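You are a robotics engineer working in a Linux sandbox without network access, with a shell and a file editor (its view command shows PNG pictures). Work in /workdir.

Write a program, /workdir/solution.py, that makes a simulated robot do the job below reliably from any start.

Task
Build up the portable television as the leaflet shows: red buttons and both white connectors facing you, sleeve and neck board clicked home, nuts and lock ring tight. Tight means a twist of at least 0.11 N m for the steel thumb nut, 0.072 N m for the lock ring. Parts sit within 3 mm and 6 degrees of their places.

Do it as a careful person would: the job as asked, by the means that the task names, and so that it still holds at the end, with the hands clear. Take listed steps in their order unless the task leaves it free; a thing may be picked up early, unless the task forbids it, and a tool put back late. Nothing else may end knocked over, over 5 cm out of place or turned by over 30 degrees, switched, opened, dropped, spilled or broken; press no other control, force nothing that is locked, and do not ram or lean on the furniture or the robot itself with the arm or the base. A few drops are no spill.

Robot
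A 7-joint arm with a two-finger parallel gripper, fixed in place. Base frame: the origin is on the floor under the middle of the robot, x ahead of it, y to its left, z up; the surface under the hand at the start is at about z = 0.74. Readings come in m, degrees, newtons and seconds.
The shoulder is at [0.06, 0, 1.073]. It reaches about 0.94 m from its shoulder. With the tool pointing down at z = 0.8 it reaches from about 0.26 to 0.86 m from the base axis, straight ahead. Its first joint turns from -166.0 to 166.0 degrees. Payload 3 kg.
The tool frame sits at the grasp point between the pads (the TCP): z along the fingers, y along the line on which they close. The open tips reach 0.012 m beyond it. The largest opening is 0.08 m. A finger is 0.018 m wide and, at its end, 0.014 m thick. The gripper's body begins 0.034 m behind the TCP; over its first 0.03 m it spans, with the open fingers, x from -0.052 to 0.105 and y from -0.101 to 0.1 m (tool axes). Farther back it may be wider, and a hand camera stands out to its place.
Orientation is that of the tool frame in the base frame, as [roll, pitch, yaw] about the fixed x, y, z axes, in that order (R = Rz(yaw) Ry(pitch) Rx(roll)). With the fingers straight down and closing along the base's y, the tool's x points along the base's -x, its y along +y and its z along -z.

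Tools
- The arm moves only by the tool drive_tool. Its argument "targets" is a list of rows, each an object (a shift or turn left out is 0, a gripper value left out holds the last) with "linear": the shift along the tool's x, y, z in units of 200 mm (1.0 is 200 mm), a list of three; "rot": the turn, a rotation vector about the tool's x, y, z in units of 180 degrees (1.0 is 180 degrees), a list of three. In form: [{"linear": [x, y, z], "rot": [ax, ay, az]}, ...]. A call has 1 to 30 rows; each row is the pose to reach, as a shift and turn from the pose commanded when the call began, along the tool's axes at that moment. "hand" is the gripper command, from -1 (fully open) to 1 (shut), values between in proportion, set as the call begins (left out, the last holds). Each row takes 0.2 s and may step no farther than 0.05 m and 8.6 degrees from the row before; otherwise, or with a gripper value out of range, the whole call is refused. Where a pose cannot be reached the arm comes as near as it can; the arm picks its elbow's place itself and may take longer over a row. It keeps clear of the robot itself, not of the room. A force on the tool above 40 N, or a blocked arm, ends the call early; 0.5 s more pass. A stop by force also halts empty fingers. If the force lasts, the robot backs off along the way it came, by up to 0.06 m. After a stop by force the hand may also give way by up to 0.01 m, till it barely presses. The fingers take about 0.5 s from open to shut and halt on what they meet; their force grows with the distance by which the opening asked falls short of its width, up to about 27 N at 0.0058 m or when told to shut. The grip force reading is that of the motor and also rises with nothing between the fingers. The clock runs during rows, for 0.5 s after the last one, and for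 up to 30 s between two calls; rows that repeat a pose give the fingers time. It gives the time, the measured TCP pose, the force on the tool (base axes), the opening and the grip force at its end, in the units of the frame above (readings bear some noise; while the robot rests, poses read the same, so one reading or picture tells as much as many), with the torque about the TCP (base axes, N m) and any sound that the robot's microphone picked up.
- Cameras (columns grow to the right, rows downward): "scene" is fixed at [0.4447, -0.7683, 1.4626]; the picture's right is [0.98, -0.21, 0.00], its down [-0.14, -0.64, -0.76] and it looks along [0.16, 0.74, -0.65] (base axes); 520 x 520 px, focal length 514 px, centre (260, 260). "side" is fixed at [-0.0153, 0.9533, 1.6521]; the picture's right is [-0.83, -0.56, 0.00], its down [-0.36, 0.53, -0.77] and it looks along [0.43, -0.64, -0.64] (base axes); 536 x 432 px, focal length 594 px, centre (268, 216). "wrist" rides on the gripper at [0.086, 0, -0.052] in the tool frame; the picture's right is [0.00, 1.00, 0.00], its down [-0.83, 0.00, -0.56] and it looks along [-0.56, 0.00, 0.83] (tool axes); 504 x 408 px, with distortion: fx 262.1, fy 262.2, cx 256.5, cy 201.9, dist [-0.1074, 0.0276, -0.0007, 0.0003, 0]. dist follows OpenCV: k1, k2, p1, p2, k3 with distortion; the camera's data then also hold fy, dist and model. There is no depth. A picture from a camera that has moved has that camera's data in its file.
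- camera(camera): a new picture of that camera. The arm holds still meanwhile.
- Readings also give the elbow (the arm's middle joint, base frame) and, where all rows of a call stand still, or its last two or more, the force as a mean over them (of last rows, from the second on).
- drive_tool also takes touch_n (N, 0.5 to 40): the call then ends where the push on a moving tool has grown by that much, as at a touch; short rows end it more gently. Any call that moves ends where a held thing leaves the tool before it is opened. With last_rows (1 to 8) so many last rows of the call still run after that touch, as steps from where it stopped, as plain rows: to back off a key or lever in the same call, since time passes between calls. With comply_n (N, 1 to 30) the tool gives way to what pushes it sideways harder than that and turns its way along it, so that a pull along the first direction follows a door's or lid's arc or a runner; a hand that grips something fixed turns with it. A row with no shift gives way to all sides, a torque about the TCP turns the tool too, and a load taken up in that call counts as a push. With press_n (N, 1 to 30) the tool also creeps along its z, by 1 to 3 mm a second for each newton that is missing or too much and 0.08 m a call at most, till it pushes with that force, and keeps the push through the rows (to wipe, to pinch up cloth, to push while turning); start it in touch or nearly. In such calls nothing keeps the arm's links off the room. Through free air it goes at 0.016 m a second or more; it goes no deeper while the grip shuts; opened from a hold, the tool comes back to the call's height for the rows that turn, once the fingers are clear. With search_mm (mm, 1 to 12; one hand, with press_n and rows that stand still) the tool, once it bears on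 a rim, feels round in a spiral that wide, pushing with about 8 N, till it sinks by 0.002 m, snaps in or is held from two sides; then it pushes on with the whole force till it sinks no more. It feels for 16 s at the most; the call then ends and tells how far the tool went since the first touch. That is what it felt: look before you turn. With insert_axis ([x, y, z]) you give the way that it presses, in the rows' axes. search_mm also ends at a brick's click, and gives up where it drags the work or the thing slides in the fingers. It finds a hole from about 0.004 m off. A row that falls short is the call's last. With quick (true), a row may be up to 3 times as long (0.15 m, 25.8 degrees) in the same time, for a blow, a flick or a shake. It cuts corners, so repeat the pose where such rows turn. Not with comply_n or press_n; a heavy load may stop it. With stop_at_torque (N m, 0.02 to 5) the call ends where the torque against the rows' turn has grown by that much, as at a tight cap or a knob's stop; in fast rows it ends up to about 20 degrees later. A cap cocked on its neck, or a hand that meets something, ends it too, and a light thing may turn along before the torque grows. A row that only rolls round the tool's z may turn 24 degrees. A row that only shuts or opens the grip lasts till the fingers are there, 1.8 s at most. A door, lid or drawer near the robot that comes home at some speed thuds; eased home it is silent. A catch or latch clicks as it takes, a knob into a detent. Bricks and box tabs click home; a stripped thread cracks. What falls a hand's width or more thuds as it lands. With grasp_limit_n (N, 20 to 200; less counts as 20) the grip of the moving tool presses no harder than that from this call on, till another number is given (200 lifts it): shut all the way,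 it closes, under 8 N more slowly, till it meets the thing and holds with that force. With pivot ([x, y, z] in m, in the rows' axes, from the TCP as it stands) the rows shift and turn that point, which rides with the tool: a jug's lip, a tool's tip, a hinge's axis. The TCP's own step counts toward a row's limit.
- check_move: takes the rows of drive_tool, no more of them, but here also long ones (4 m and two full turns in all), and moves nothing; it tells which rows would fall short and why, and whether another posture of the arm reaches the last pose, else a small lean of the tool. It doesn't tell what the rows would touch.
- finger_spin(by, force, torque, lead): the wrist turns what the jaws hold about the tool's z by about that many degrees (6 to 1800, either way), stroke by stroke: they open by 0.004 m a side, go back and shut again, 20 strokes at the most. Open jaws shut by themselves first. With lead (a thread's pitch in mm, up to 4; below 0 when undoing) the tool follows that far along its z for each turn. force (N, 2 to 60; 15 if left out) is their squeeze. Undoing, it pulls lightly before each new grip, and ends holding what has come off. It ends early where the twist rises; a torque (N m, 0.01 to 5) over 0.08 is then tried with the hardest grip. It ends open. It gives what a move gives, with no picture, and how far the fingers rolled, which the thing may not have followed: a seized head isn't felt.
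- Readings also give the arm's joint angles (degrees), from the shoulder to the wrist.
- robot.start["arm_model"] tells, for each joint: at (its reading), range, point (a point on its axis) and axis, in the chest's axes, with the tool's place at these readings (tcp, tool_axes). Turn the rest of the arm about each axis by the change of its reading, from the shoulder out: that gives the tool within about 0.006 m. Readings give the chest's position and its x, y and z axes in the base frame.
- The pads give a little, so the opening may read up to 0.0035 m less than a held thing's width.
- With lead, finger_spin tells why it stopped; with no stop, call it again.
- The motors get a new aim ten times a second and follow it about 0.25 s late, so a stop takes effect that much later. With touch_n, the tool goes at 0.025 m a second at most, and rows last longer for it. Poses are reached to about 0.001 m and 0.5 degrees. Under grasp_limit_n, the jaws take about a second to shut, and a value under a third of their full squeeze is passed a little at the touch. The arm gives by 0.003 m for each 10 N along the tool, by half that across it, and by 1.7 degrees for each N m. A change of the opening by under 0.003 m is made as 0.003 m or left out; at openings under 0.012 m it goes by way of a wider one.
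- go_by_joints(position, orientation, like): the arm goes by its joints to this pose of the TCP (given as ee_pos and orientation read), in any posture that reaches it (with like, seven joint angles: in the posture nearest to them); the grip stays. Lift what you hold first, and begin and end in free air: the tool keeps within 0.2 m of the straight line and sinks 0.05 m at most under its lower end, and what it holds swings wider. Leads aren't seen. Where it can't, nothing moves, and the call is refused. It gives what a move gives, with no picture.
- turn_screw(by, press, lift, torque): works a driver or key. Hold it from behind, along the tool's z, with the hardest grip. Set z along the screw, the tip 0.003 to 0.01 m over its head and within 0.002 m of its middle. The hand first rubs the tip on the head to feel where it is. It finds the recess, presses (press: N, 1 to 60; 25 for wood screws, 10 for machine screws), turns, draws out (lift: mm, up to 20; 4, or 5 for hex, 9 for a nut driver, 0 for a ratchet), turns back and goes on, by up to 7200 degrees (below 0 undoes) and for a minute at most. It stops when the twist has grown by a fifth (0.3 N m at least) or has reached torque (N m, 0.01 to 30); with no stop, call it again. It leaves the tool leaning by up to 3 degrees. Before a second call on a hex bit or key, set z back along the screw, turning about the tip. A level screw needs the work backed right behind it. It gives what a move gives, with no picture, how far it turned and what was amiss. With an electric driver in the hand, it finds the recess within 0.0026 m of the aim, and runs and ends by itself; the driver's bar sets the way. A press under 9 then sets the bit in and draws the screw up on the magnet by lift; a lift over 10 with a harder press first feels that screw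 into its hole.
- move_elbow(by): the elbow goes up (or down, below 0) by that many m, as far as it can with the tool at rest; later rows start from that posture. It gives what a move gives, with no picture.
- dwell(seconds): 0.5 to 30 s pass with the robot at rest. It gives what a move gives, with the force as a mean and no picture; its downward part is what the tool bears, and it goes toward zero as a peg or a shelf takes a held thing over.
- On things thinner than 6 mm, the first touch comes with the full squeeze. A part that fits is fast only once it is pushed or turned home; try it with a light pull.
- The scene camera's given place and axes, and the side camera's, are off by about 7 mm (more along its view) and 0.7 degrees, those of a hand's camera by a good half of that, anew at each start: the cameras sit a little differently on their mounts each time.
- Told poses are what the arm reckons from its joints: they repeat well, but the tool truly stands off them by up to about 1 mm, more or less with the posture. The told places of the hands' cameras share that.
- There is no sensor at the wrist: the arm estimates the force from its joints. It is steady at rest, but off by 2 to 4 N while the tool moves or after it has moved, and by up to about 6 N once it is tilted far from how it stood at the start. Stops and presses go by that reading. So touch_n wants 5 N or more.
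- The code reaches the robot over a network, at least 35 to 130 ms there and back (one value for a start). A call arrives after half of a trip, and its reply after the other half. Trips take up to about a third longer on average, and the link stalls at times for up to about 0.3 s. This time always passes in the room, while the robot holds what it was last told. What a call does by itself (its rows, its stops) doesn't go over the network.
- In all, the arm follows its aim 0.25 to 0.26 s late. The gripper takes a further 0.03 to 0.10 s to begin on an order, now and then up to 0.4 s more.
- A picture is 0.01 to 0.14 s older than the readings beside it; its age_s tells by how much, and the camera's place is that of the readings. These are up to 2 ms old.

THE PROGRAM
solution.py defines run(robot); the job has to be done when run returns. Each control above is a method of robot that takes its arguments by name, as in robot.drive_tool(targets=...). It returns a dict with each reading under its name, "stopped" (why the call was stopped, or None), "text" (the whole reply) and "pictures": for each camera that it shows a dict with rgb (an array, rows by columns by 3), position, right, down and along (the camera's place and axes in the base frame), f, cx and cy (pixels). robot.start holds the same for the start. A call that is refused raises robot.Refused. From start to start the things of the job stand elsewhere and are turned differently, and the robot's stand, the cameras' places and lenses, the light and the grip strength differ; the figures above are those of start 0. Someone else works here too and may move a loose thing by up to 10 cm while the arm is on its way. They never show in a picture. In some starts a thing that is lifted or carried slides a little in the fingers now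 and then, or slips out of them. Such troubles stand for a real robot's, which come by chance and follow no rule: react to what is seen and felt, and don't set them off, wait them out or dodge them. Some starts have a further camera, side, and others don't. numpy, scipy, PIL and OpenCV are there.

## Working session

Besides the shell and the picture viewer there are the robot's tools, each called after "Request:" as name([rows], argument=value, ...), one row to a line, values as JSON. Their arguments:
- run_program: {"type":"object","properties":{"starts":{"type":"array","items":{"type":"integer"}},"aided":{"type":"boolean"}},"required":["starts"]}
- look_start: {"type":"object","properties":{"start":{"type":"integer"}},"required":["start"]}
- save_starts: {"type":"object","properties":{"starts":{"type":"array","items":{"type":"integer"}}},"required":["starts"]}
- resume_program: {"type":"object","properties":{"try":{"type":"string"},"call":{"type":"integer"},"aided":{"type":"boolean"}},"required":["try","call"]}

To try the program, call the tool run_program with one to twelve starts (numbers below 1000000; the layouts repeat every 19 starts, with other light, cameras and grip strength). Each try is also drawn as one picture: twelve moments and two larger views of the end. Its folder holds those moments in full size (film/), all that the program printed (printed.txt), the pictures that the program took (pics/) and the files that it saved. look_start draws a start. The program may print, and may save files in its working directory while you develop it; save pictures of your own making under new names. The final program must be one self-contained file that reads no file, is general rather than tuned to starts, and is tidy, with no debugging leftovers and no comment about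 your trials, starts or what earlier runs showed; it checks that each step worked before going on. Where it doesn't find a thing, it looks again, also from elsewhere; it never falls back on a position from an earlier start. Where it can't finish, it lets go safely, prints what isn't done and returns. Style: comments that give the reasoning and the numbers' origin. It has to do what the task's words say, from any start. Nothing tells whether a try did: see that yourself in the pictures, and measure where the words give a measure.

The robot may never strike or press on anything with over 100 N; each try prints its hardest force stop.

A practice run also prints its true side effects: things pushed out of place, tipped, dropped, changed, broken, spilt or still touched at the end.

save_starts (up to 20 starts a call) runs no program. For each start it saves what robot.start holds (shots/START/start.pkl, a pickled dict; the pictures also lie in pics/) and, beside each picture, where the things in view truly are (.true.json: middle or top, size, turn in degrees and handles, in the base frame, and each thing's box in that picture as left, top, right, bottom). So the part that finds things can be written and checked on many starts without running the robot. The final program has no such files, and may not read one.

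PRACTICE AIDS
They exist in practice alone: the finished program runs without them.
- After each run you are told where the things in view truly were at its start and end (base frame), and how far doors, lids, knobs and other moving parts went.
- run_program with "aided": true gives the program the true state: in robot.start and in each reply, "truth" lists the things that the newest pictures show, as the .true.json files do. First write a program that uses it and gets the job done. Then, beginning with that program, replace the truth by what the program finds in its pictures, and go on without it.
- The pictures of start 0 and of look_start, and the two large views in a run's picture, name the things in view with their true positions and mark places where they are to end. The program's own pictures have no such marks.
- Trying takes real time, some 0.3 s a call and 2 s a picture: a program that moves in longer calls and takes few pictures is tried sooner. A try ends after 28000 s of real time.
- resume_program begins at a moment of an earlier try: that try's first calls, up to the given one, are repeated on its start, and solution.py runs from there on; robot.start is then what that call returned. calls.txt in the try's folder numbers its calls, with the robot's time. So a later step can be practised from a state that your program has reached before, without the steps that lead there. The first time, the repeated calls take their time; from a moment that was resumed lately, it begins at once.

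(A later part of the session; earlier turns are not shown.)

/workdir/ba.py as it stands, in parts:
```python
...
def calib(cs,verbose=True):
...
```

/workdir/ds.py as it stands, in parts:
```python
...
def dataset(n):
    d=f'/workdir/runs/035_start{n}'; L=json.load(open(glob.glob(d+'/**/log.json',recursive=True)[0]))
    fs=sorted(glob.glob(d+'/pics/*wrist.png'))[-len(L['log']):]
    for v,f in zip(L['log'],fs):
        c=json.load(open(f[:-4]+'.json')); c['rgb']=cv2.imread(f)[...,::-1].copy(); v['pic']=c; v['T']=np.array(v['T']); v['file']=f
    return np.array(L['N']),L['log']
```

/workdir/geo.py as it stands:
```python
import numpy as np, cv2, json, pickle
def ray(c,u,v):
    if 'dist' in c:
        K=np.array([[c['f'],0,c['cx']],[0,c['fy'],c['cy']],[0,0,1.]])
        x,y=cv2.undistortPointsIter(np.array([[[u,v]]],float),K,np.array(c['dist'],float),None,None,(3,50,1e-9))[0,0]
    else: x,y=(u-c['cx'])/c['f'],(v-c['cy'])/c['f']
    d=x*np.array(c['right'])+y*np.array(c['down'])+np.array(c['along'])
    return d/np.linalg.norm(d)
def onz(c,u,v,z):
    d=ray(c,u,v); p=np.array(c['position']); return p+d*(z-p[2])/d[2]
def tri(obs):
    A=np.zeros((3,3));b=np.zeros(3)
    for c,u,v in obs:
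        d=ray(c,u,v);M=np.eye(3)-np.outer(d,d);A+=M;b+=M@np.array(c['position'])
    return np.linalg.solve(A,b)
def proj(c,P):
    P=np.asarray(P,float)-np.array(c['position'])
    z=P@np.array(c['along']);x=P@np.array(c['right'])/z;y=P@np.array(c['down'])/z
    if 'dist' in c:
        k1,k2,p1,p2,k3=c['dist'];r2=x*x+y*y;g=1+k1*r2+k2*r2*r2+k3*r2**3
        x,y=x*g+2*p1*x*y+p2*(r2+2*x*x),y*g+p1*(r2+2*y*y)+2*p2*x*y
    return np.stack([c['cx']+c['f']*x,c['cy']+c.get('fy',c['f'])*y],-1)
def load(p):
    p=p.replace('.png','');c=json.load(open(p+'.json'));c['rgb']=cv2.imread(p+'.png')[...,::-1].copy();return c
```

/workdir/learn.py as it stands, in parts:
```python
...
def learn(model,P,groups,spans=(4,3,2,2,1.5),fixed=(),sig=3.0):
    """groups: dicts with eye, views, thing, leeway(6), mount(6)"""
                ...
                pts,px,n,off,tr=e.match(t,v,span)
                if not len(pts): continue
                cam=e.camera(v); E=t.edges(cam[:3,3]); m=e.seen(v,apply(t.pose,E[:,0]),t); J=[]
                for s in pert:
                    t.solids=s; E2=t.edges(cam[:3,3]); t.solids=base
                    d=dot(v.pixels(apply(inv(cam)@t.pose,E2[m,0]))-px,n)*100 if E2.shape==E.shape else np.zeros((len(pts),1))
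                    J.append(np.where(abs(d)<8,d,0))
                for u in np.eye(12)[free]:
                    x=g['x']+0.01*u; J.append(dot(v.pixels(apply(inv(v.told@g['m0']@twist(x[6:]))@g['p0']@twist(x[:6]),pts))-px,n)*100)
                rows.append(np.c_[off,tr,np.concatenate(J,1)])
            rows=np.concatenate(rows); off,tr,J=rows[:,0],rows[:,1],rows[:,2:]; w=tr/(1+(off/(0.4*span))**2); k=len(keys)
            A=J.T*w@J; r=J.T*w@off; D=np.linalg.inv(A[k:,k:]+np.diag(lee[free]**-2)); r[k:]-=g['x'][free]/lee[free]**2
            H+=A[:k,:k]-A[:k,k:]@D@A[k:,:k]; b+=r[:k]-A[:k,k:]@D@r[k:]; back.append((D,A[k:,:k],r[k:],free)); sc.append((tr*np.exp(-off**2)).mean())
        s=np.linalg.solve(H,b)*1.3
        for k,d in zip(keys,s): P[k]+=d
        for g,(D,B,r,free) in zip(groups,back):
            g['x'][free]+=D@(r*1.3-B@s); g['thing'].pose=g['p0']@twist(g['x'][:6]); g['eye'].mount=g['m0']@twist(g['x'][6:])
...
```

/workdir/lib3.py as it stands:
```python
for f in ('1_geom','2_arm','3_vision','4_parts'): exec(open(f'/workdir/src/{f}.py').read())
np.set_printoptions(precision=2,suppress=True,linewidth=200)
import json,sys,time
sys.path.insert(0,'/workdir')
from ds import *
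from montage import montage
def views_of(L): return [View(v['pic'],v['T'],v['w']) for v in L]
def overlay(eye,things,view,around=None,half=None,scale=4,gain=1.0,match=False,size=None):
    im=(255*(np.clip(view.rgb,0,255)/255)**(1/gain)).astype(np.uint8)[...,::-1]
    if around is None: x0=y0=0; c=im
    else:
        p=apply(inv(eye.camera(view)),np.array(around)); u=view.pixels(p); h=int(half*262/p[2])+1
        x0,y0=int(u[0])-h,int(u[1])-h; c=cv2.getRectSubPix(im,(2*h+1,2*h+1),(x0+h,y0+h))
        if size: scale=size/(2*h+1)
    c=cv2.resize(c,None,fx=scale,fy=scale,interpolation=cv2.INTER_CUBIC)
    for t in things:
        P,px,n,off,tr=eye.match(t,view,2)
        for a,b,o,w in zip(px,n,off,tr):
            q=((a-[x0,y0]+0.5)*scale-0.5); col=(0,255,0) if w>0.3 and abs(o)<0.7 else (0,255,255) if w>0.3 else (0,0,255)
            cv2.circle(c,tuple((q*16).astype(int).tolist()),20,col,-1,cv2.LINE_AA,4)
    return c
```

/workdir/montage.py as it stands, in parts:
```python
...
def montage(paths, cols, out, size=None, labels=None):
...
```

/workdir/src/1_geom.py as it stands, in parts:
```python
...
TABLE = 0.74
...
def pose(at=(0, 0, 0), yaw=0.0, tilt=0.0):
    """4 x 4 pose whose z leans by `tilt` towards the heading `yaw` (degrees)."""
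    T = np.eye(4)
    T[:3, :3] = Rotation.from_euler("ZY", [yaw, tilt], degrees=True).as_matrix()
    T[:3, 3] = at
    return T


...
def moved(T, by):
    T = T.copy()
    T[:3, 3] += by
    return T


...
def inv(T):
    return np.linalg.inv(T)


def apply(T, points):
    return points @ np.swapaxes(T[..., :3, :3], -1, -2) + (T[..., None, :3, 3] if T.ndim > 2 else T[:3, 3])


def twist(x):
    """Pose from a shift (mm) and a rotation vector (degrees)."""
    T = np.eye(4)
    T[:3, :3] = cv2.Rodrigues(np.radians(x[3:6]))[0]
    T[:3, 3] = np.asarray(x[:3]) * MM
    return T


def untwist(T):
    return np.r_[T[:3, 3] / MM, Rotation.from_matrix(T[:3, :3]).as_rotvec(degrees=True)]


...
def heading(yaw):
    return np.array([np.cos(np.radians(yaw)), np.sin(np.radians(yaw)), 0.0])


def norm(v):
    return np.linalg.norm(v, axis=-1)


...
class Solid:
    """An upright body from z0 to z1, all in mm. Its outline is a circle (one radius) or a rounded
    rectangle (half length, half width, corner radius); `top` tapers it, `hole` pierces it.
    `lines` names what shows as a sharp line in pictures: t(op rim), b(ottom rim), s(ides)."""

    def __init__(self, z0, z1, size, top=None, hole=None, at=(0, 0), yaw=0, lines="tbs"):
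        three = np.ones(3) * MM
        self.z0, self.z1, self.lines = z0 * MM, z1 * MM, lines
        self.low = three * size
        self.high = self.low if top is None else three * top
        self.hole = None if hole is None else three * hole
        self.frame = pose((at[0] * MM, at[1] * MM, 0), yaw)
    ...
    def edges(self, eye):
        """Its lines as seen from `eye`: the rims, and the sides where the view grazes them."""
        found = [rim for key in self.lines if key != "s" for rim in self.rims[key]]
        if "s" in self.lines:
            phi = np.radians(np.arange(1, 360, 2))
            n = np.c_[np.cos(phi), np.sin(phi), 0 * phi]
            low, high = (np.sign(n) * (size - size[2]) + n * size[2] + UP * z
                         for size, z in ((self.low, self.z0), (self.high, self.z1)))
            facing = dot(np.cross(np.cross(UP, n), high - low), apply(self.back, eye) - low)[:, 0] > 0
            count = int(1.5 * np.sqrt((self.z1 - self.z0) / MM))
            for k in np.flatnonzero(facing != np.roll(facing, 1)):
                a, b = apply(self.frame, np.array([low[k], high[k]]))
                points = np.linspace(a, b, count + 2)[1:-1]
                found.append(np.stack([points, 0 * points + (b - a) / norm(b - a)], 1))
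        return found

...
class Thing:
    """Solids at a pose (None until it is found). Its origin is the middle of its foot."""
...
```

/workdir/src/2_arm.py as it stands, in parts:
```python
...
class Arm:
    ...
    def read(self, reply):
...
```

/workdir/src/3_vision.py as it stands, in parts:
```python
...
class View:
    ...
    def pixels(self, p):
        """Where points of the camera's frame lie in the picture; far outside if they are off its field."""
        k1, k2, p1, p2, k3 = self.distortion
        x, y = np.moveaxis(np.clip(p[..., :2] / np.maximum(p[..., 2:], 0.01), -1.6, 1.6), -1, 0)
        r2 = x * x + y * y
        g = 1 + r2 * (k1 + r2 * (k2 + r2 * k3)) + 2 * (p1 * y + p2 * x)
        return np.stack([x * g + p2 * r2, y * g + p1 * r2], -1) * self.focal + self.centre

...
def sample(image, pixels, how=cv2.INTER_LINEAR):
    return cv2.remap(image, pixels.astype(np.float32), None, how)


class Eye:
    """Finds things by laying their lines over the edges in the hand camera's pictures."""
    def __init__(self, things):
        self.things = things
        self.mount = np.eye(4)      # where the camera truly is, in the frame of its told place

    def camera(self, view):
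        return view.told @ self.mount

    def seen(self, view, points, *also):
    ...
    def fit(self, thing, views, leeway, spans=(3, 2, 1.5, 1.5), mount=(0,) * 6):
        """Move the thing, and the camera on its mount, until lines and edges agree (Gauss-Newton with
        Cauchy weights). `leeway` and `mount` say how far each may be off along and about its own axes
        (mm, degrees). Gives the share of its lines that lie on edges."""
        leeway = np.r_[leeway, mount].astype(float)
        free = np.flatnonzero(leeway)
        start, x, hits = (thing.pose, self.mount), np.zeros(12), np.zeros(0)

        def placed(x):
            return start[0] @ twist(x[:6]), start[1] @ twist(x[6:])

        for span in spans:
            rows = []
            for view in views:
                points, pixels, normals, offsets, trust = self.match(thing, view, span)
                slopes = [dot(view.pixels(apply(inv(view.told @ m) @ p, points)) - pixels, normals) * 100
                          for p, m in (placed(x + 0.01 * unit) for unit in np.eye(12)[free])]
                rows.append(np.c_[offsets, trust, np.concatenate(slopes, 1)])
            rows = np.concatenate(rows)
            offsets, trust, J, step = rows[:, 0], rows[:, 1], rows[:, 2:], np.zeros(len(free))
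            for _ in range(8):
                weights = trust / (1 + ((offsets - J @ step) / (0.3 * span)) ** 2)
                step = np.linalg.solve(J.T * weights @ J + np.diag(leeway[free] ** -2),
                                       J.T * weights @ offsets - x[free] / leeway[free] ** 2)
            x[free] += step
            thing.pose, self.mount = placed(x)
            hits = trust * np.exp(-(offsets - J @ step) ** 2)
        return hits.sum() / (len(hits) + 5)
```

View /workdir/tmp/a.png

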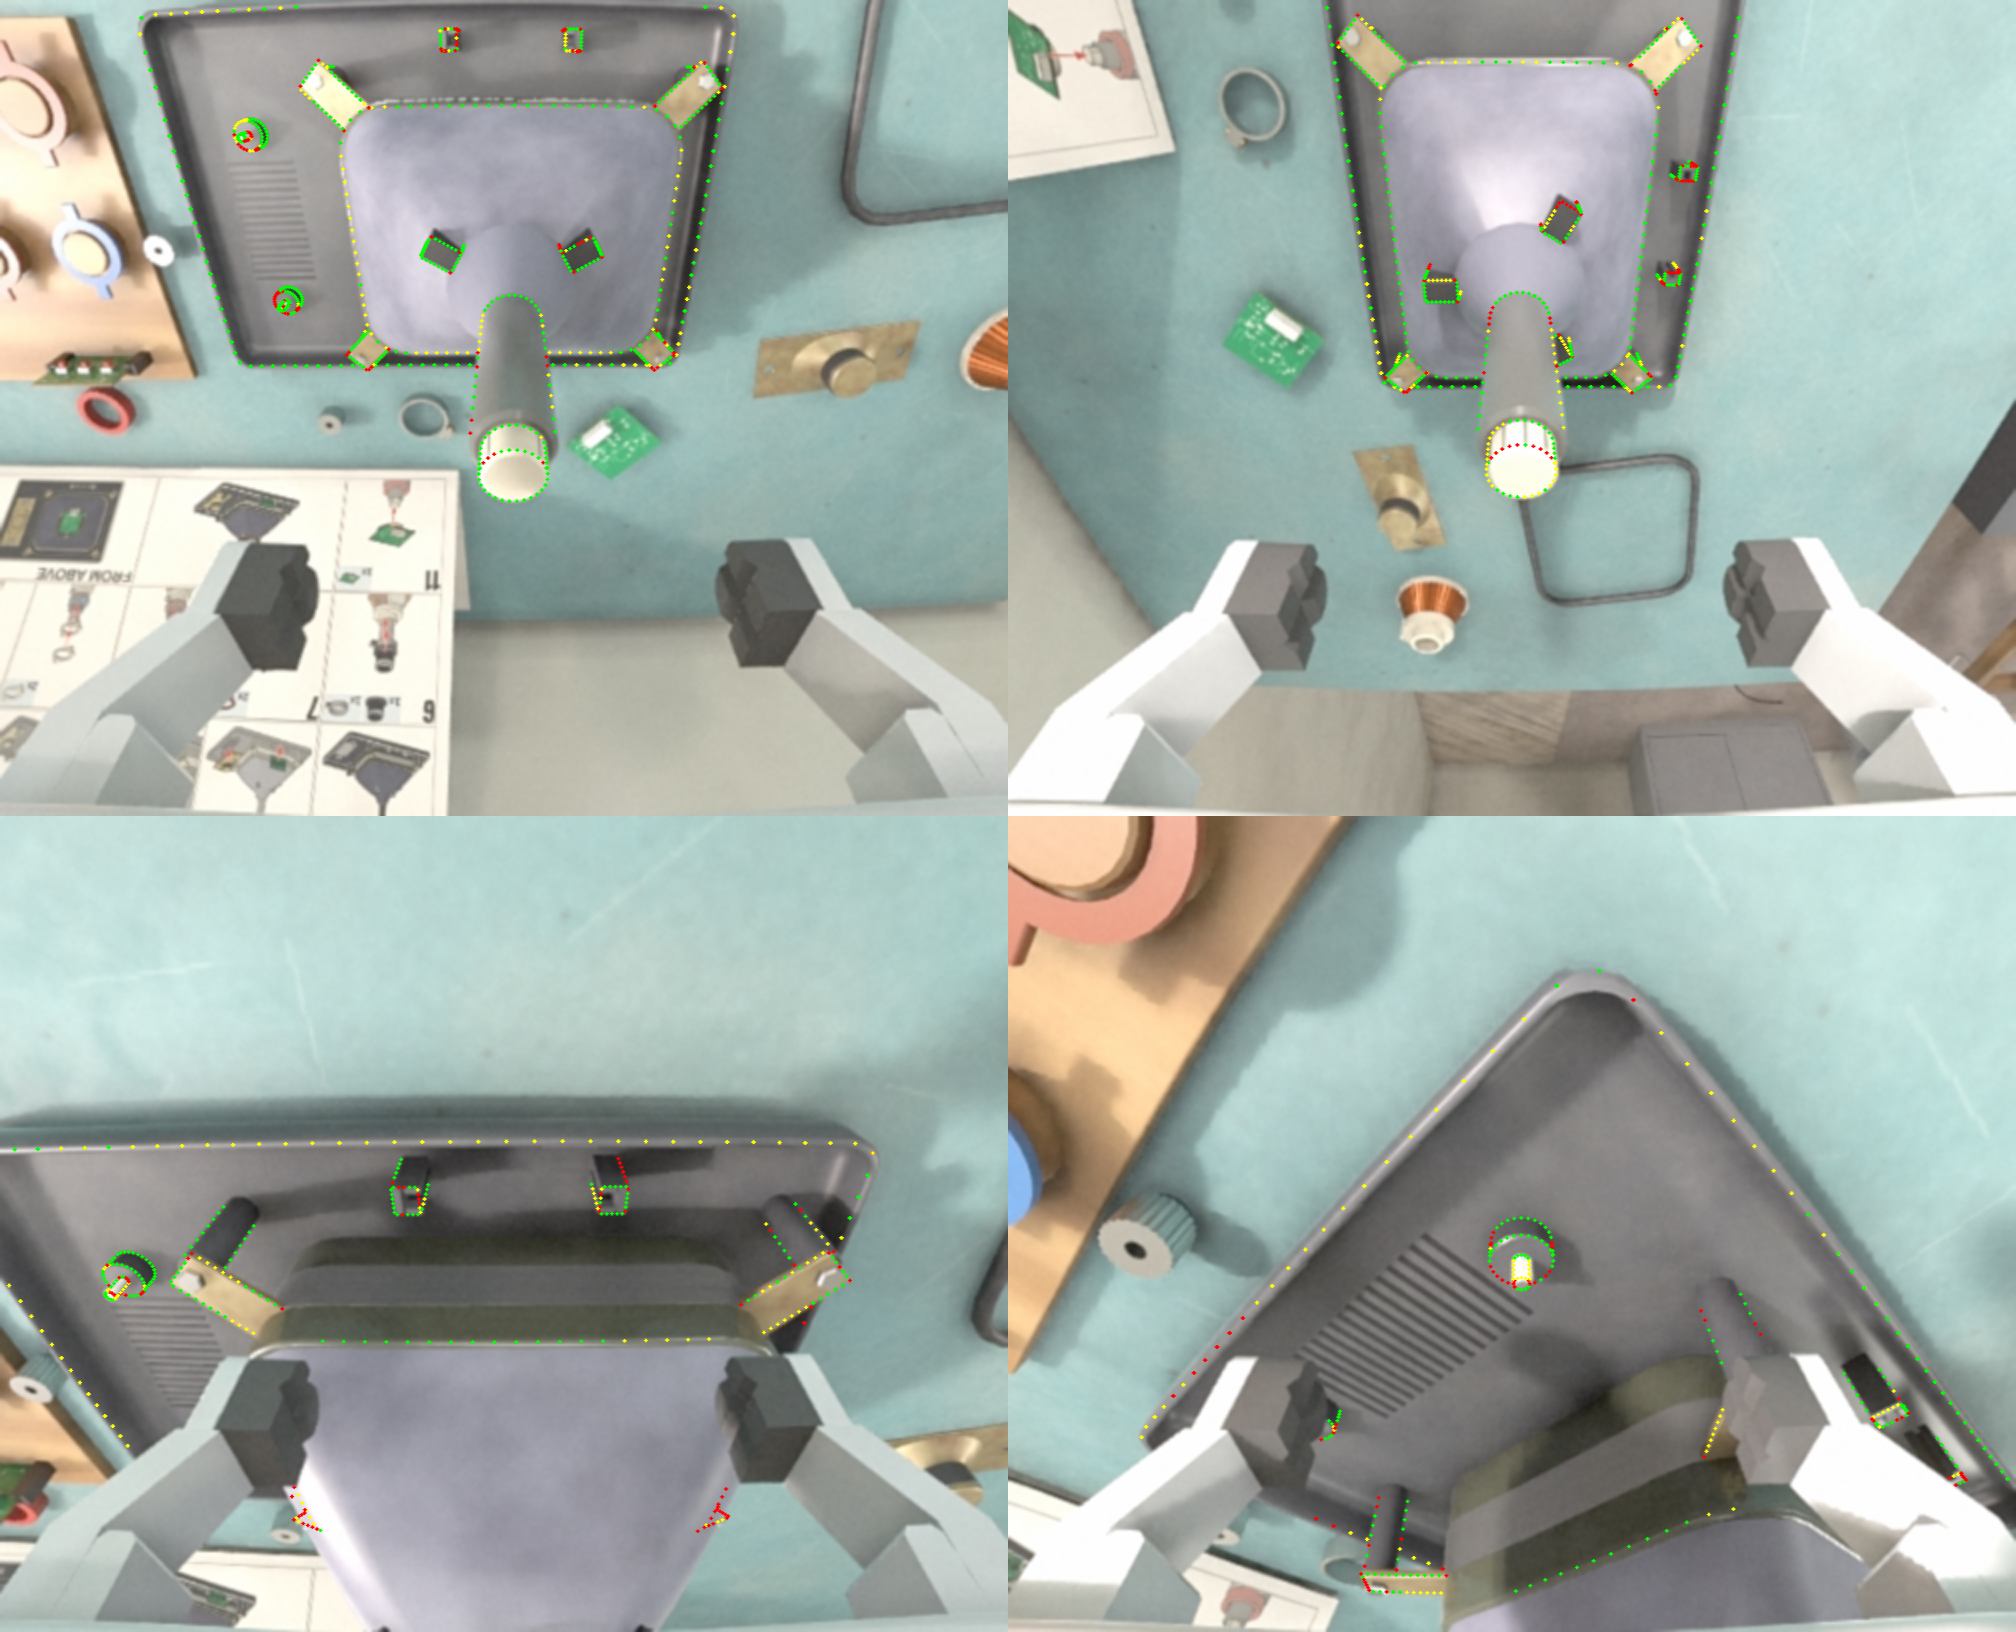

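```bash
cd /workdir; cat > tmp/t.py <<'E'
exec(open('/workdir/learn.py').read())
N,L=dataset(201); V=views_of(L)
C=[inv(v.hand.pose)@v.told for v in V]
D=np.array([untwist(C[0]@inv(c)) for c in C]); print(C[0][:3,3]*1000); print(np.array([(c-C[0])[:3,3]*1000 for c in C]).T, D[:,3:].T)
X=json.load(open('/workdir/mounts.json'))
ims=[];lab=[]
for n in (201,203,205):
    N,L=dataset(n); e=Eye([]); e.mount=twist(np.array(X[str(n)]))
    for l in L[18:]:
        if l['tag'] in('purity ring','six-pole ring'): continue
        v=views_of([l])[0]; t=min((t for t in l['truth'] if t['name']==l['tag']),key=lambda t:norm(np.array(t['centre'])-l['T'][:3,3]))
        ims.append(overlay(e,[],v,t['centre'],max(t['size'])*0.62,size=330,gain=1.3)); lab.append(f"{n} {l['tag']}")
montage(ims[:24],6,'/workdir/tmp/a.png',labels=lab)
E
python3 tmp/t.py
```

```text
[ 86.32   0.44 -52.17]
[[ 0.   -0.11  0.19 -0.07  0.66  0.17  0.15  0.24  0.31  0.52  0.18  0.5   0.18 -0.28  0.5  -0.02  0.36 -0.1   0.26  0.66  0.58  0.5   0.26  0.01  0.4   1.    0.59  0.54  0.22]
 [ 0.    0.34 -0.02 -0.09 -0.61  0.1  -1.04 -0.75 -0.78 -0.42 -1.05 -0.39 -0.24 -0.51 -0.3   0.14 -0.37  0.12 -0.53 -0.39 -0.68 -0.84 -0.51  0.04 -0.09 -0.9   0.06 -0.19 -0.16]
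 [ 0.    0.18 -0.07 -0.25  0.12  0.2   0.16  0.11  0.19  0.09  0.07  0.02 -0.18 -0.48  0.07 -0.03  0.02  0.27 -0.18  0.02  0.52 -0.03 -0.08 -0.03  0.22  0.12 -0.08 -0.28  0.27]] [[-0.   -0.02 -0.04 -0.02  0.04  0.07  0.1   0.01 -0.03 -0.03  0.02 -0.05 -0.01  0.03 -0.06 -0.01 -0.06  0.03  0.01 -0.04 -0.04  0.01  0.01 -0.05 -0.03 -0.08 -0.05 -0.04 -0.06]
 [ 0.   -0.1  -0.07 -0.13  0.01 -0.   -0.    0.04 -0.03  0.03  0.1   0.04 -0.07 -0.1  -0.01 -0.04 -0.08 -0.07  0.02  0.03 -0.02  0.04  0.01 -0.1   0.02  0.02 -0.03  0.08 -0.02]
 [-0.   -0.06  0.   -0.06 -0.   -0.1  -0.05 -0.01 -0.07 -0.01  0.03 -0.04 -0.03  0.03  0.02 -0.09  0.01 -0.02  0.03  0.   -0.05 -0.   -0.03 -0.06 -0.03 -0.11 -0.01 -0.03 -0.05]]
```

View /workdir/tmp/a.png

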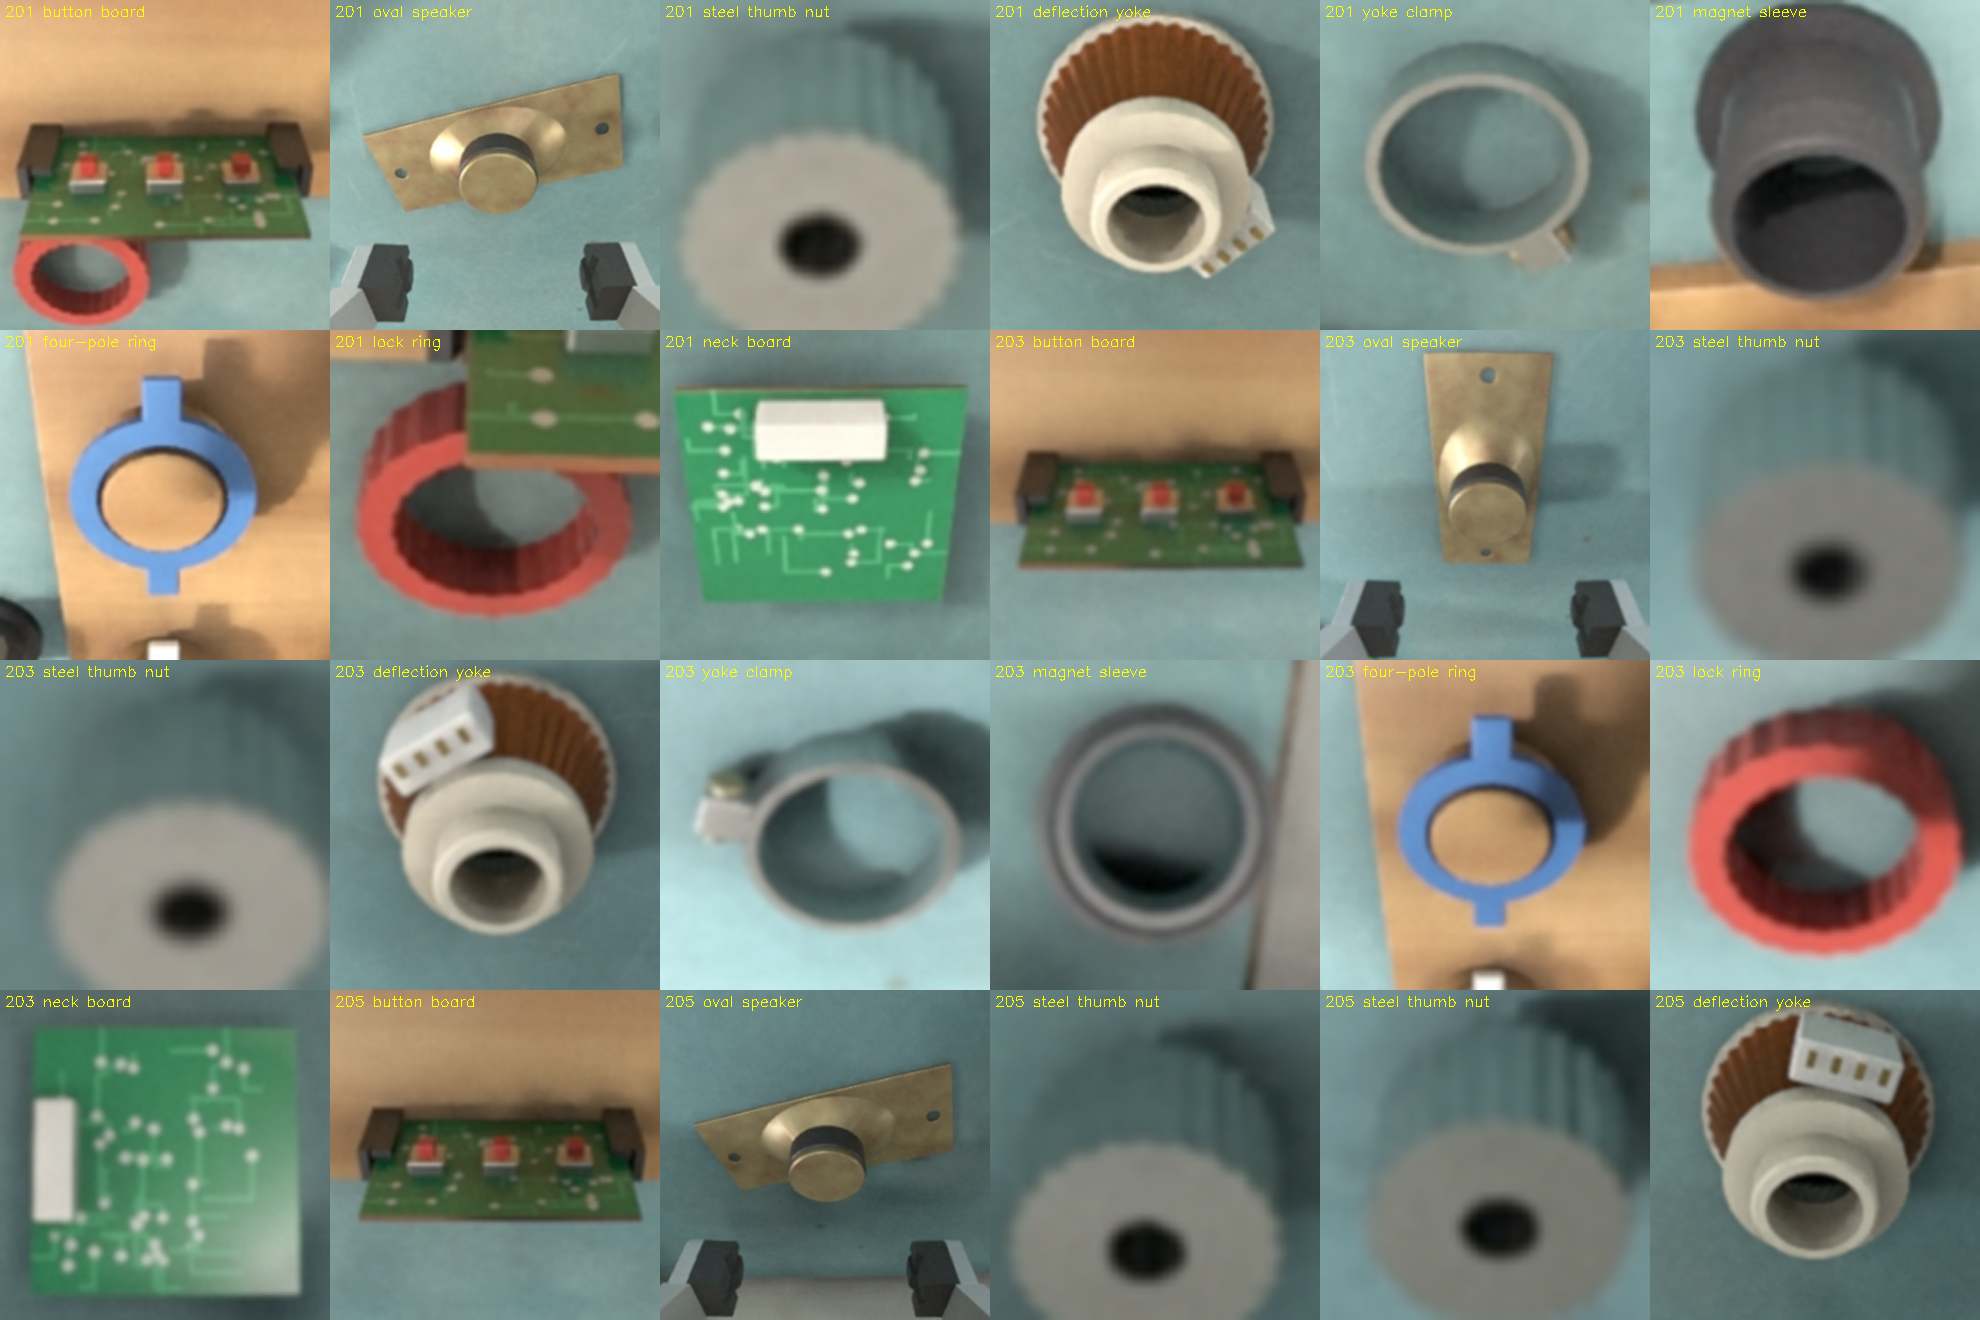

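```bash
cd /workdir; cat > tmp/t.py <<'E'
exec(open('/workdir/learn.py').read())
import ba
for n in (201,203,191,208):
    N,L=dataset(n); V=views_of(L)
    C=np.array([inv(v.hand.pose)@v.told for v in V]); C0=C.mean(0)
    aims=[N+[0,0,1.01]]*4+[N+p for p in((-0.09,0,0.84),(0,-0.145,0.82),(-0.049,-0.145,0.80),(0.049,-0.145,0.80))]
    print(n,'ee-aim',np.array([(v.hand.pose[:3,3]-a)*1000 for v,a in zip(V[10:],aims)]).T.round(1).tolist())
    print(n,'cam-aim',np.array([((v.told@inv(C0))[:3,3]-a)*1000 for v,a in zip(V[10:],aims)]).T.round(1).tolist())
    cs=[l['pic'] for l in L[:18]]; ba.calib(cs)
    cs2=[]
    for l in L[:18]:
        c=dict(l['pic']); T=l['T']@C0; c['position']=T[:3,3]; c['right'],c['down'],c['along']=T[:3,:3].T; cs2.append(c)
    ba.calib(cs2)
E
python3 tmp/t.py
```

```text
201 ee-aim [[0.2, 0.2, 0.2, -0.3, -0.3, -0.2, -0.1, 0.2], [-0.5, 0.2, 0.6, 0.4, 0.8, 0.4, 0.4, 0.3], [-0.3, 0.0, 0.0, -0.2, 0.2, 0.0, 0.3, -0.5]]
201 cam-aim [[-0.4, 0.0, 0.1, -0.8, -0.5, -0.6, -0.2, -0.4], [-0.7, 0.1, 0.7, 0.5, 0.9, 0.7, 0.3, 0.3], [-0.2, 0.1, 0.1, 0.2, 0.2, 0.0, 0.2, -0.8]]
851 x [-0.594  4.302  1.962 -0.049  0.221  0.299] med 0.248 sd [0.115 0.514 0.741 0.033 0.017 0.017]
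846 x [-0.916  2.909  4.246 -0.08   0.282  0.292] med 0.264 sd [0.098 0.529 0.776 0.032 0.015 0.019]
203 ee-aim [[0.2, 0.0, -0.2, 0.1, 0.9, 0.1, -0.2, 0.2], [-0.4, 0.6, -0.2, 0.6, 0.1, 0.8, 0.2, -0.1], [0.1, 0.2, 0.2, 0.2, 0.2, -0.5, -0.3, -0.4]]
203 cam-aim [[1.0, 0.4, 0.7, 0.8, 0.7, 0.3, 0.0, 0.9], [-0.3, 0.6, 0.4, -0.4, 0.1, 0.4, 0.1, -0.2], [0.5, 0.2, 0.3, 0.1, 0.6, -0.5, -0.2, -0.0]]
824 x [-0.585 -0.267  0.282  0.202  0.037 -0.171] med 0.241 sd [0.191 0.51  0.818 0.031 0.025 0.018]
815 x [-0.517 -2.052  2.531  0.192  0.071 -0.118] med 0.284 sd [0.181 0.549 0.87  0.032 0.024 0.019]
191 ee-aim [[-0.2, -0.1, 0.0, 0.4, 0.2, -0.1, 0.4, 0.0], [-0.4, 0.6, 0.6, 0.2, -0.1, 0.1, 0.1, -0.1], [0.1, 0.0, 0.0, 0.2, 0.4, -0.2, -0.1, -0.4]]
191 cam-aim [[0.1, -0.0, -0.3, 0.3, 0.4, -0.3, 0.1, -0.2], [-0.9, 0.3, 0.2, -0.6, -0.2, -0.2, 0.1, -0.4], [0.1, -0.1, 0.0, 0.5, 0.4, -0.1, -0.1, -0.1]]
781 x [ 0.441 -1.767  3.543  0.032  0.818  0.131] med 0.234 sd [0.174 0.534 0.819 0.033 0.023 0.017]
792 x [ 0.325 -1.24   1.828 -0.013  0.834  0.144] med 0.25 sd [0.166 0.545 0.855 0.034 0.023 0.018]
208 ee-aim [[0.2, 0.0, -0.1, -0.1, 0.0, 0.1, -0.4, -0.2], [-0.8, -0.7, 0.3, -0.1, -0.2, 0.4, 0.1, -0.3], [-0.3, 0.0, 0.1, 0.2, 0.5, -0.4, -0.1, -0.1]]
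208 cam-aim [[0.6, 0.3, 0.5, 0.7, 0.8, 0.5, 0.1, 0.2], [-0.5, -0.7, -0.0, -0.4, 0.1, -0.1, 0.1, -0.9], [-0.3, 0.1, 0.2, -0.1, 0.3, -0.1, 0.2, 0.0]]
750 x [ -2.015   3.293 -10.605   0.177   0.428   0.443] med 0.248 sd [0.193 0.575 0.82  0.035 0.024 0.018]
756 x [-1.99   1.845 -9.367  0.144  0.35   0.486] med 0.256 sd [0.201 0.581 0.818 0.034 0.024 0.018]
```

```bash
cd /workdir; cat > tmp/t.py <<'E'
exec(open('/workdir/learn.py').read())
for n in (201,203,208):
    N,L=dataset(n)
    R=np.array([l['T'][:3,:3] for l in L]); D=np.array([np.array(l['pic']['position'])-l['T'][:3,3] for l in L])*1000
    A=np.concatenate([R,np.tile(np.eye(3),(len(L),1,1))],2).reshape(-1,6)
    x=np.linalg.lstsq(A,D.ravel(),rcond=1e-3)[0]; r=(D.ravel()-A@x).reshape(-1,3); print(n,x,r.std(0)); print(r.T.round(1))
E
python3 tmp/t.py; head -30 runs/035_start201/calls.txt | cut -c1-200
```

```text
201 [ 86.39  -0.04 -52.23  -0.46   0.03  -0.09] [0.17 0.21 0.19]
[[ 0.  -0.4  0.   0.2 -0.1 -0.1 -0.1  0.2  0.1  0.  -0.1  0.   0.2  0.1  0.  -0.2  0.2 -0.1  0.3 -0.1 -0.   0.1  0.3 -0.   0.1 -0.5 -0.1 -0.   0.1]
 [ 0.1  0.1 -0.1  0.3 -0.2 -0.2 -0.   0.1  0.   0.   0.1  0.  -0.1  0.1  0.1  0.1 -0.2 -0.2 -0.1  0.1 -0.3 -0.5 -0.1  0.1  0.4 -0.5  0.5  0.2  0.1]
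 [ 0.  -0.2  0.1  0.2  0.  -0.1 -0.1 -0.1 -0.1  0.  -0.   0.   0.2  0.5 -0.   0.1  0.  -0.2  0.2  0.  -0.5  0.1  0.1  0.1 -0.2 -0.1  0.1  0.2 -0.2]]
203 [ 86.4    0.03 -52.12   0.42  -0.03   0.  ] [0.23 0.29 0.25]
[[-0.   0.1  0.2 -0.2 -0.1  0.2 -0.2  0.2 -0.1 -0.   0.1  0.1  0.4  0.  -0.5 -0.3  0.1  0.  -0.1 -0.  -0.3 -0.1  0.3 -0.1 -0.1 -0.1  0.7 -0.1  0.1 -0.1]
 [ 0.1 -0.1 -0.1  0.3 -0.1 -0.2  0.2  0.   0.2  0.1  0.   0.3  0.9 -0.9 -0.  -0.1 -0.1  0.1  0.1  0.1 -0.1 -0.5 -0.1  0.1  0.1  0.2 -0.4 -0.2 -0.   0.1]
 [ 0.  -0.1  0.1 -0.   0.3 -0.1  0.  -0.2  0.   0.1  0.2 -0.2  0.2  0.1  0.2  0.1  0.2  0.6 -0.2 -0.3 -0.5 -0.1  0.1 -0.4  0.3 -0.5  0.3 -0.1  0.  -0.2]]
208 [ 86.4   -0.01 -52.34   0.42  -0.22  -0.2 ] [0.23 0.19 0.17]
[[-0.2 -0.  -0.1 -0.1  0.1 -0.2 -0.1 -0.4  0.4  0.2 -0.2  0.1  0.2  0.1  0.6  0.   0.3 -0.1 -0.  -0.1 -0.1 -0.1  0.1 -0.4 -0.  -0.2  0.4 -0.  -0. ]
 [-0.2  0.3  0.3 -0.1 -0.3  0.   0.2  0.2  0.1 -0.   0.1  0.1  0.  -0.2  0.4 -0.2  0.2 -0.3 -0.1  0.2 -0.1 -0.1 -0.  -0.3  0.1 -0.3  0.  -0.2  0. ]
 [ 0.1  0.1  0.2  0.2 -0.1 -0.  -0.  -0.1  0.5 -0.1  0.3  0.1 -0.  -0.2 -0.2  0.1  0.2  0.1  0.1  0.  -0.1 -0.3 -0.1 -0.2  0.2 -0.1  0.  -0.1 -0.2]]
1 0.0 s camera
2 0.1 s camera
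3 2.5 s go_by_joints
4 2.6 s camera
5 4.3 s go_by_joints
6 4.4 s camera
7 6.4 s go_by_joints
8 6.5 s camera
9 8.5 s go_by_joints
10 8.7 s camera
11 11.4 s go_by_joints
12 11.5 s camera
13 14.2 s go_by_joints
14 14.2 s camera
15 19.1 s go_by_joints
16 19.1 s camera
17 21.2 s go_by_joints
18 21.3 s camera
19 22.8 s go_by_joints
20 22.9 s camera
21 26.0 s go_by_joints
22 26.0 s camera
23 28.3 s go_by_joints
24 28.3 s camera
25 29.7 s drive_tool
26 29.7 s camera
27 31.1 s drive_tool
28 31.1 s camera
29 32.6 s drive_tool
30 32.6 s camera
```

```bash
cd /workdir
python3 - <<'E'
s=open('src/1_geom.py').read()
s=s.replace('''`lines` names what shows as a sharp line in pictures: t(op rim), b(ottom rim), s(ides)."""''','''`lines` names what shows as a sharp line in pictures: t(op rim), b(ottom rim), s(ides), or of a
    rounded top rim only the f(ar part), which stands against the background."""''')
s=s.replace('''        found = [rim for key in self.lines if key != "s" for rim in self.rims[key]]
''','''        found = [rim for key in "tb" if key in self.lines for rim in self.rims[key]]
        if "f" in self.lines:
            rim = self.rims["t"][0]
            found.append(rim[np.cross(rim[:, 1], eye - rim[:, 0])[:, 2] > 0])
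''')
open('src/1_geom.py','w').write(s)
s=open('src/3_vision.py').read()
s=s.replace('''        self.mount = np.eye(4)      # where the camera truly is, in the frame of its told place

    def camera(self, view):
        return view.told @ self.mount
''','''        self.mount = None       # the camera's true pose in the tool frame
        self.told_mount = None
        self.shift = None       # by which all told camera places differ from the told tool poses

    def settle(self, views):
        """Learn how told camera places and tool poses belong together. From then on a picture's tool pose
        is taken from its camera place, since that is read at the moment of the picture."""
        tools, told = np.array([v.hand.pose for v in views]), np.array([v.told for v in views])
        level = np.broadcast_to(np.eye(3)[:, :2], (len(views), 3, 2))
        x = np.linalg.lstsq(np.concatenate([tools[:, :3, :3], level], 2).reshape(-1, 5),
                            (told - tools)[:, :3, 3].ravel(), rcond=None)[0]
        self.told_mount, self.shift = pose(x[:3]), np.r_[x[3:], 0]
        self.told_mount[:3, :3] = Rotation.from_matrix((inv(tools) @ told)[:, :3, :3]).mean().as_matrix()
        self.mount = self.told_mount
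        for view in views:
            self.place(view)

    def place(self, view):
        view.hand.pose = moved(view.told, -self.shift) @ inv(self.told_mount)

    def camera(self, view):
        return view.hand.pose @ self.mount
''')
s=s.replace("inv(view.told @ m)","inv(view.hand.pose @ m)")
open('src/3_vision.py','w').write(s)
s=open('learn.py').read()
s=s.replace("v.told@g['m0']","v.hand.pose@g['m0']")
open('learn.py','w').write(s)
E
cat > tmp/t.py <<'E'
exec(open('/workdir/learn.py').read())
X=json.load(open('/workdir/mounts.json'))
def model(cx,cy,a,b,r,h,lx,ly,ll,lw,lz,wr,wl,ww,wz,nr,n0,n1,pr,pz,px,py,pir,br,bz,sx,sy,sr,sz,qx,qy,qa,qb,qz):
    s=[S(0,5,(a,b,r),at=(cx,cy),lines=''),S(4,h,(a,b,r),hole=(a-3,b-3,r-3),at=(cx,cy),lines='f'),S(5,54,(66,84,21),lines=''),S(54,110,(65,82,21),top=29,lines=''),S(110,150,26,top=11,lines=''),S(n0,n1,nr,lines='bs'),S(n1,pz,pr)]
    s+=[S(lz-1.5,lz,(ll,lw,0),at=(i*lx,k*ly),yaw=i*k*45,lines='t') for i in(-1,1) for k in (-1,1)]
    s+=[S(5,lz-1.5,pir,at=(i*px,k*py),lines='s') for i in(-1,1) for k in (-1,1)]
    s+=[S(105,wz,(wl,ww,0),at=wr*heading(y)[:2],yaw=y,lines='f') for y in (0,120,240)]
    s+=[q for x in (-sx,sx) for q in (S(5,bz,br,at=(x,sy)),S(bz,sz,sr,at=(x,sy),lines='fs'))]
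    s+=[S(5,qz,(qa,qb,0),at=(qx,y),lines='ts') for y in (-qy,qy)]
    return s
P=dict(cx=-7.42, cy=-38.10, a=100.74, b=148.68, r=8, h=19.06, lx=67.96, ly=85.11, ll=15.63, lw=8.22, lz=40.39, wr=32.02, wl=6.76, ww=4.68, wz=122.04, nr=10.92, n0=150.61, n1=223.15, pr=8.06, pz=232.54, px=76.04, py=92.87, pir=5.81, br=7.87, bz=12.43, sx=49.93, sy=-145.21, sr=2.2, sz=20.98, qx=-92.15, qy=30.21, qa=4.65, qb=3.85, qz=25.11)
G=[]
for n in STARTS:
    N,L=dataset(n); T=Thing('set',model(**P),pose(N+[0,0,TABLE])); e=Eye([T]); V=views_of(L); e.settle(V[:14]); [e.place(v) for v in V]
    t0=time.time()
    s1=e.fit(T,V[:10],(5,5,0,0,0,1),spans=(10,7,5,3,2),mount=(4,4,4,.5,.5,.5)); m1=untwist(inv(e.told_mount)@e.mount)
    s2=e.fit(T,V[:14],(5,5,0.5,0,0,1),spans=(4,3,2,1.5),mount=(4,4,4,.5,.5,.5)); m2=untwist(inv(e.told_mount)@e.mount)
    print(n,'%.2f %.2f %.1fs'%(s1,s2,time.time()-t0),m1-m2,m2-X[str(n)],untwist(pose(-N-[0,0,TABLE])@T.pose)[[0,1,2,5]])
    G.append(dict(eye=e,thing=T,views=[V[k] for k in (2,4,5,6,7,10,11,12,13,14,15,16,17)],leeway=(1,1,0.5,0,0,0.1),mount=(1,1,1,.1,.1,.1)))
P=learn(model,P,G,spans=(3,2,2,1.5,1.5))
for g in G: print(untwist(g['thing'].pose)[[0,1,2,5]],end=' ')
import pickle; pickle.dump({n:(g['eye'].mount,g['thing'].pose) for n,g in zip(STARTS,G)},open('/workdir/mounts.pkl','wb'))
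E
time python3 tmp/t.py
```

```text
190 0.45 0.46 1.2s [ 0.95  0.13  0.1  -0.   -0.09  0.01] [-0.06  0.59 -1.36  0.02  0.04  0.  ] [ 0.99 -0.73  0.36 -0.03]
191 0.48 0.51 1.1s [ 0.52 -0.31  0.39 -0.02 -0.06 -0.  ] [-0.6   0.96 -2.29  0.01  0.08  0.03] [-0.11  0.25  0.38 -0.03]
193 0.41 0.44 1.2s [ 1.05 -0.27  0.02 -0.03 -0.1  -0.01] [-0.84  0.21 -1.15 -0.    0.09  0.06] [0.03 0.31 0.18 0.01]
195 0.47 0.49 1.2s [ 0.79  0.06  0.55 -0.01 -0.08  0.02] [-0.27 -0.88  1.15  0.06  0.07 -0.04] [1.09 0.89 0.29 0.04]
197 0.48 0.51 1.2s [ 0.63 -0.02  0.17 -0.01 -0.07  0.01] [-0.4   1.61 -3.2   0.06  0.06  0.05] [0.04 0.17 0.13 0.02]
198 0.46 0.48 1.2s [ 0.55 -0.13  0.26 -0.03 -0.06 -0.01] [-0.45  0.79 -1.79  0.05  0.04  0.04] [-0.11  0.72 -0.01  0.05]
201 0.48 0.51 1.2s [ 0.6  -0.09 -0.12 -0.03 -0.06 -0.  ] [-0.18  0.14 -0.74 -0.    0.03  0.02] [ 1.01 -0.4  -0.11  0.04]
202 0.38 0.41 1.2s [ 0.26 -0.63  0.22 -0.07 -0.04 -0.01] [-0.71  1.56 -3.3   0.02  0.1   0.06] [-0.77 -0.02  0.07 -0.06]
203 0.45 0.47 1.2s [ 0.27 -0.38  0.4  -0.05 -0.04 -0.01] [-0.5   0.18 -1.1  -0.03  0.1   0.01] [-0.08  0.13  0.27  0.08]
205 0.47 0.48 1.2s [ 1.05 -0.3  -0.2  -0.06 -0.13 -0.03] [-0.59  0.27 -3.54 -0.13  0.08  0.1 ] [ 0.06  0.57 -0.24  0.05]
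206 0.46 0.49 1.2s [ 0.13 -0.36  0.14 -0.04 -0.01  0.01] [-0.65  0.31 -1.95  0.01  0.13  0.  ] [-0.02 -0.45  0.25 -0.05]
208 0.47 0.49 1.2s [ 0.4   0.14  0.89  0.03 -0.05 -0.01] [-0.37 -0.99  0.82 -0.02  0.01  0.03] [0.21 0.96 0.52 0.  ]
score 0.48 cx=-7.40, cy=-37.46, a=100.03, b=147.30, r=10.58, h=21.68, lx=67.96, ly=85.08, ll=15.60, lw=8.18, lz=40.76, wr=32.04, wl=6.86, ww=4.89, wz=122.14, nr=10.95, n0=150.94, n1=223.26, pr=8.04, pz=232.74, px=76.01, py=93.01, pir=5.82, br=7.89, bz=12.54, sx=49.96, sy=-145.29, sr=2.10, sz=20.99, qx=-92.12, qy=30.23, qa=4.65, qb=3.84, qz=25.31
[625.92  69.26 740.38  -0.01] [625.04  20.19 740.58  -0.04] [625.08 120.24 740.41   0.05] [626.09  20.78 740.59   0.08] [625.03  20.18 739.99   0.03] [624.89  20.66 740.13   0.04] [626.03 -80.54 739.75  -0.02] [624.3   19.98 740.16  -0.06] [624.86  20.22 740.15   0.08] [625.09 -79.51 739.53   0.02] [625.01  19.52 740.26  -0.07] [625.14  20.84 740.68  -0.01] 
real	1m48.451s
user	1m51.158s
sys	0m1.647s
```

```bash
cd /workdir; cat > tmp/t.py <<'E'
exec(open('/workdir/learn.py').read())
import pickle
M=pickle.load(open('/workdir/mounts.pkl','rb')); X=json.load(open('/workdir/mounts.json'))
ims=[]
for n in STARTS:
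    N,L=dataset(n); V=views_of(L); e=Eye([]); e.settle(V[:14]); out=[]
    for m in (M[n][0],e.told_mount@twist(np.array(X[str(n)]))):
        best=[]
        for v in V[:14]:
            g=norm(v.gx)**2+norm(v.gy)**2; y,z=np.meshgrid(np.arange(36,66,0.2),np.arange(-14,16,0.3)); sc=[]
            ds=np.arange(-1.5,1.5,0.05)
            for d in ds:
                a,b=[sample(g**0.25,v.pixels(apply(inv(m),np.stack([9+0*y,s*y+d,z],-1)*MM))) for s in(1,-1)]
                sc.append(np.corrcoef(a.ravel(),b.ravel())[0,1])
            best.append(ds[np.argmax(sc)])
        out.append(np.median(best))
    print(n,np.array(out))
E
time python3 tmp/t.py
```

```text
190 [-0.2 -0.2]
191 [0.   0.45]
193 [-0.05  0.65]
195 [0.   0.15]
197 [-0.2  0.2]
198 [0.  0.5]
201 [-0.2  0.2]
202 [0.05 0.6 ]
203 [-0.05  0.3 ]
205 [0.  0.7]
206 [0.2 0.6]
208 [0.1 0.9]
real	0m51.550s
user	0m50.394s
sys	0m0.379s
```

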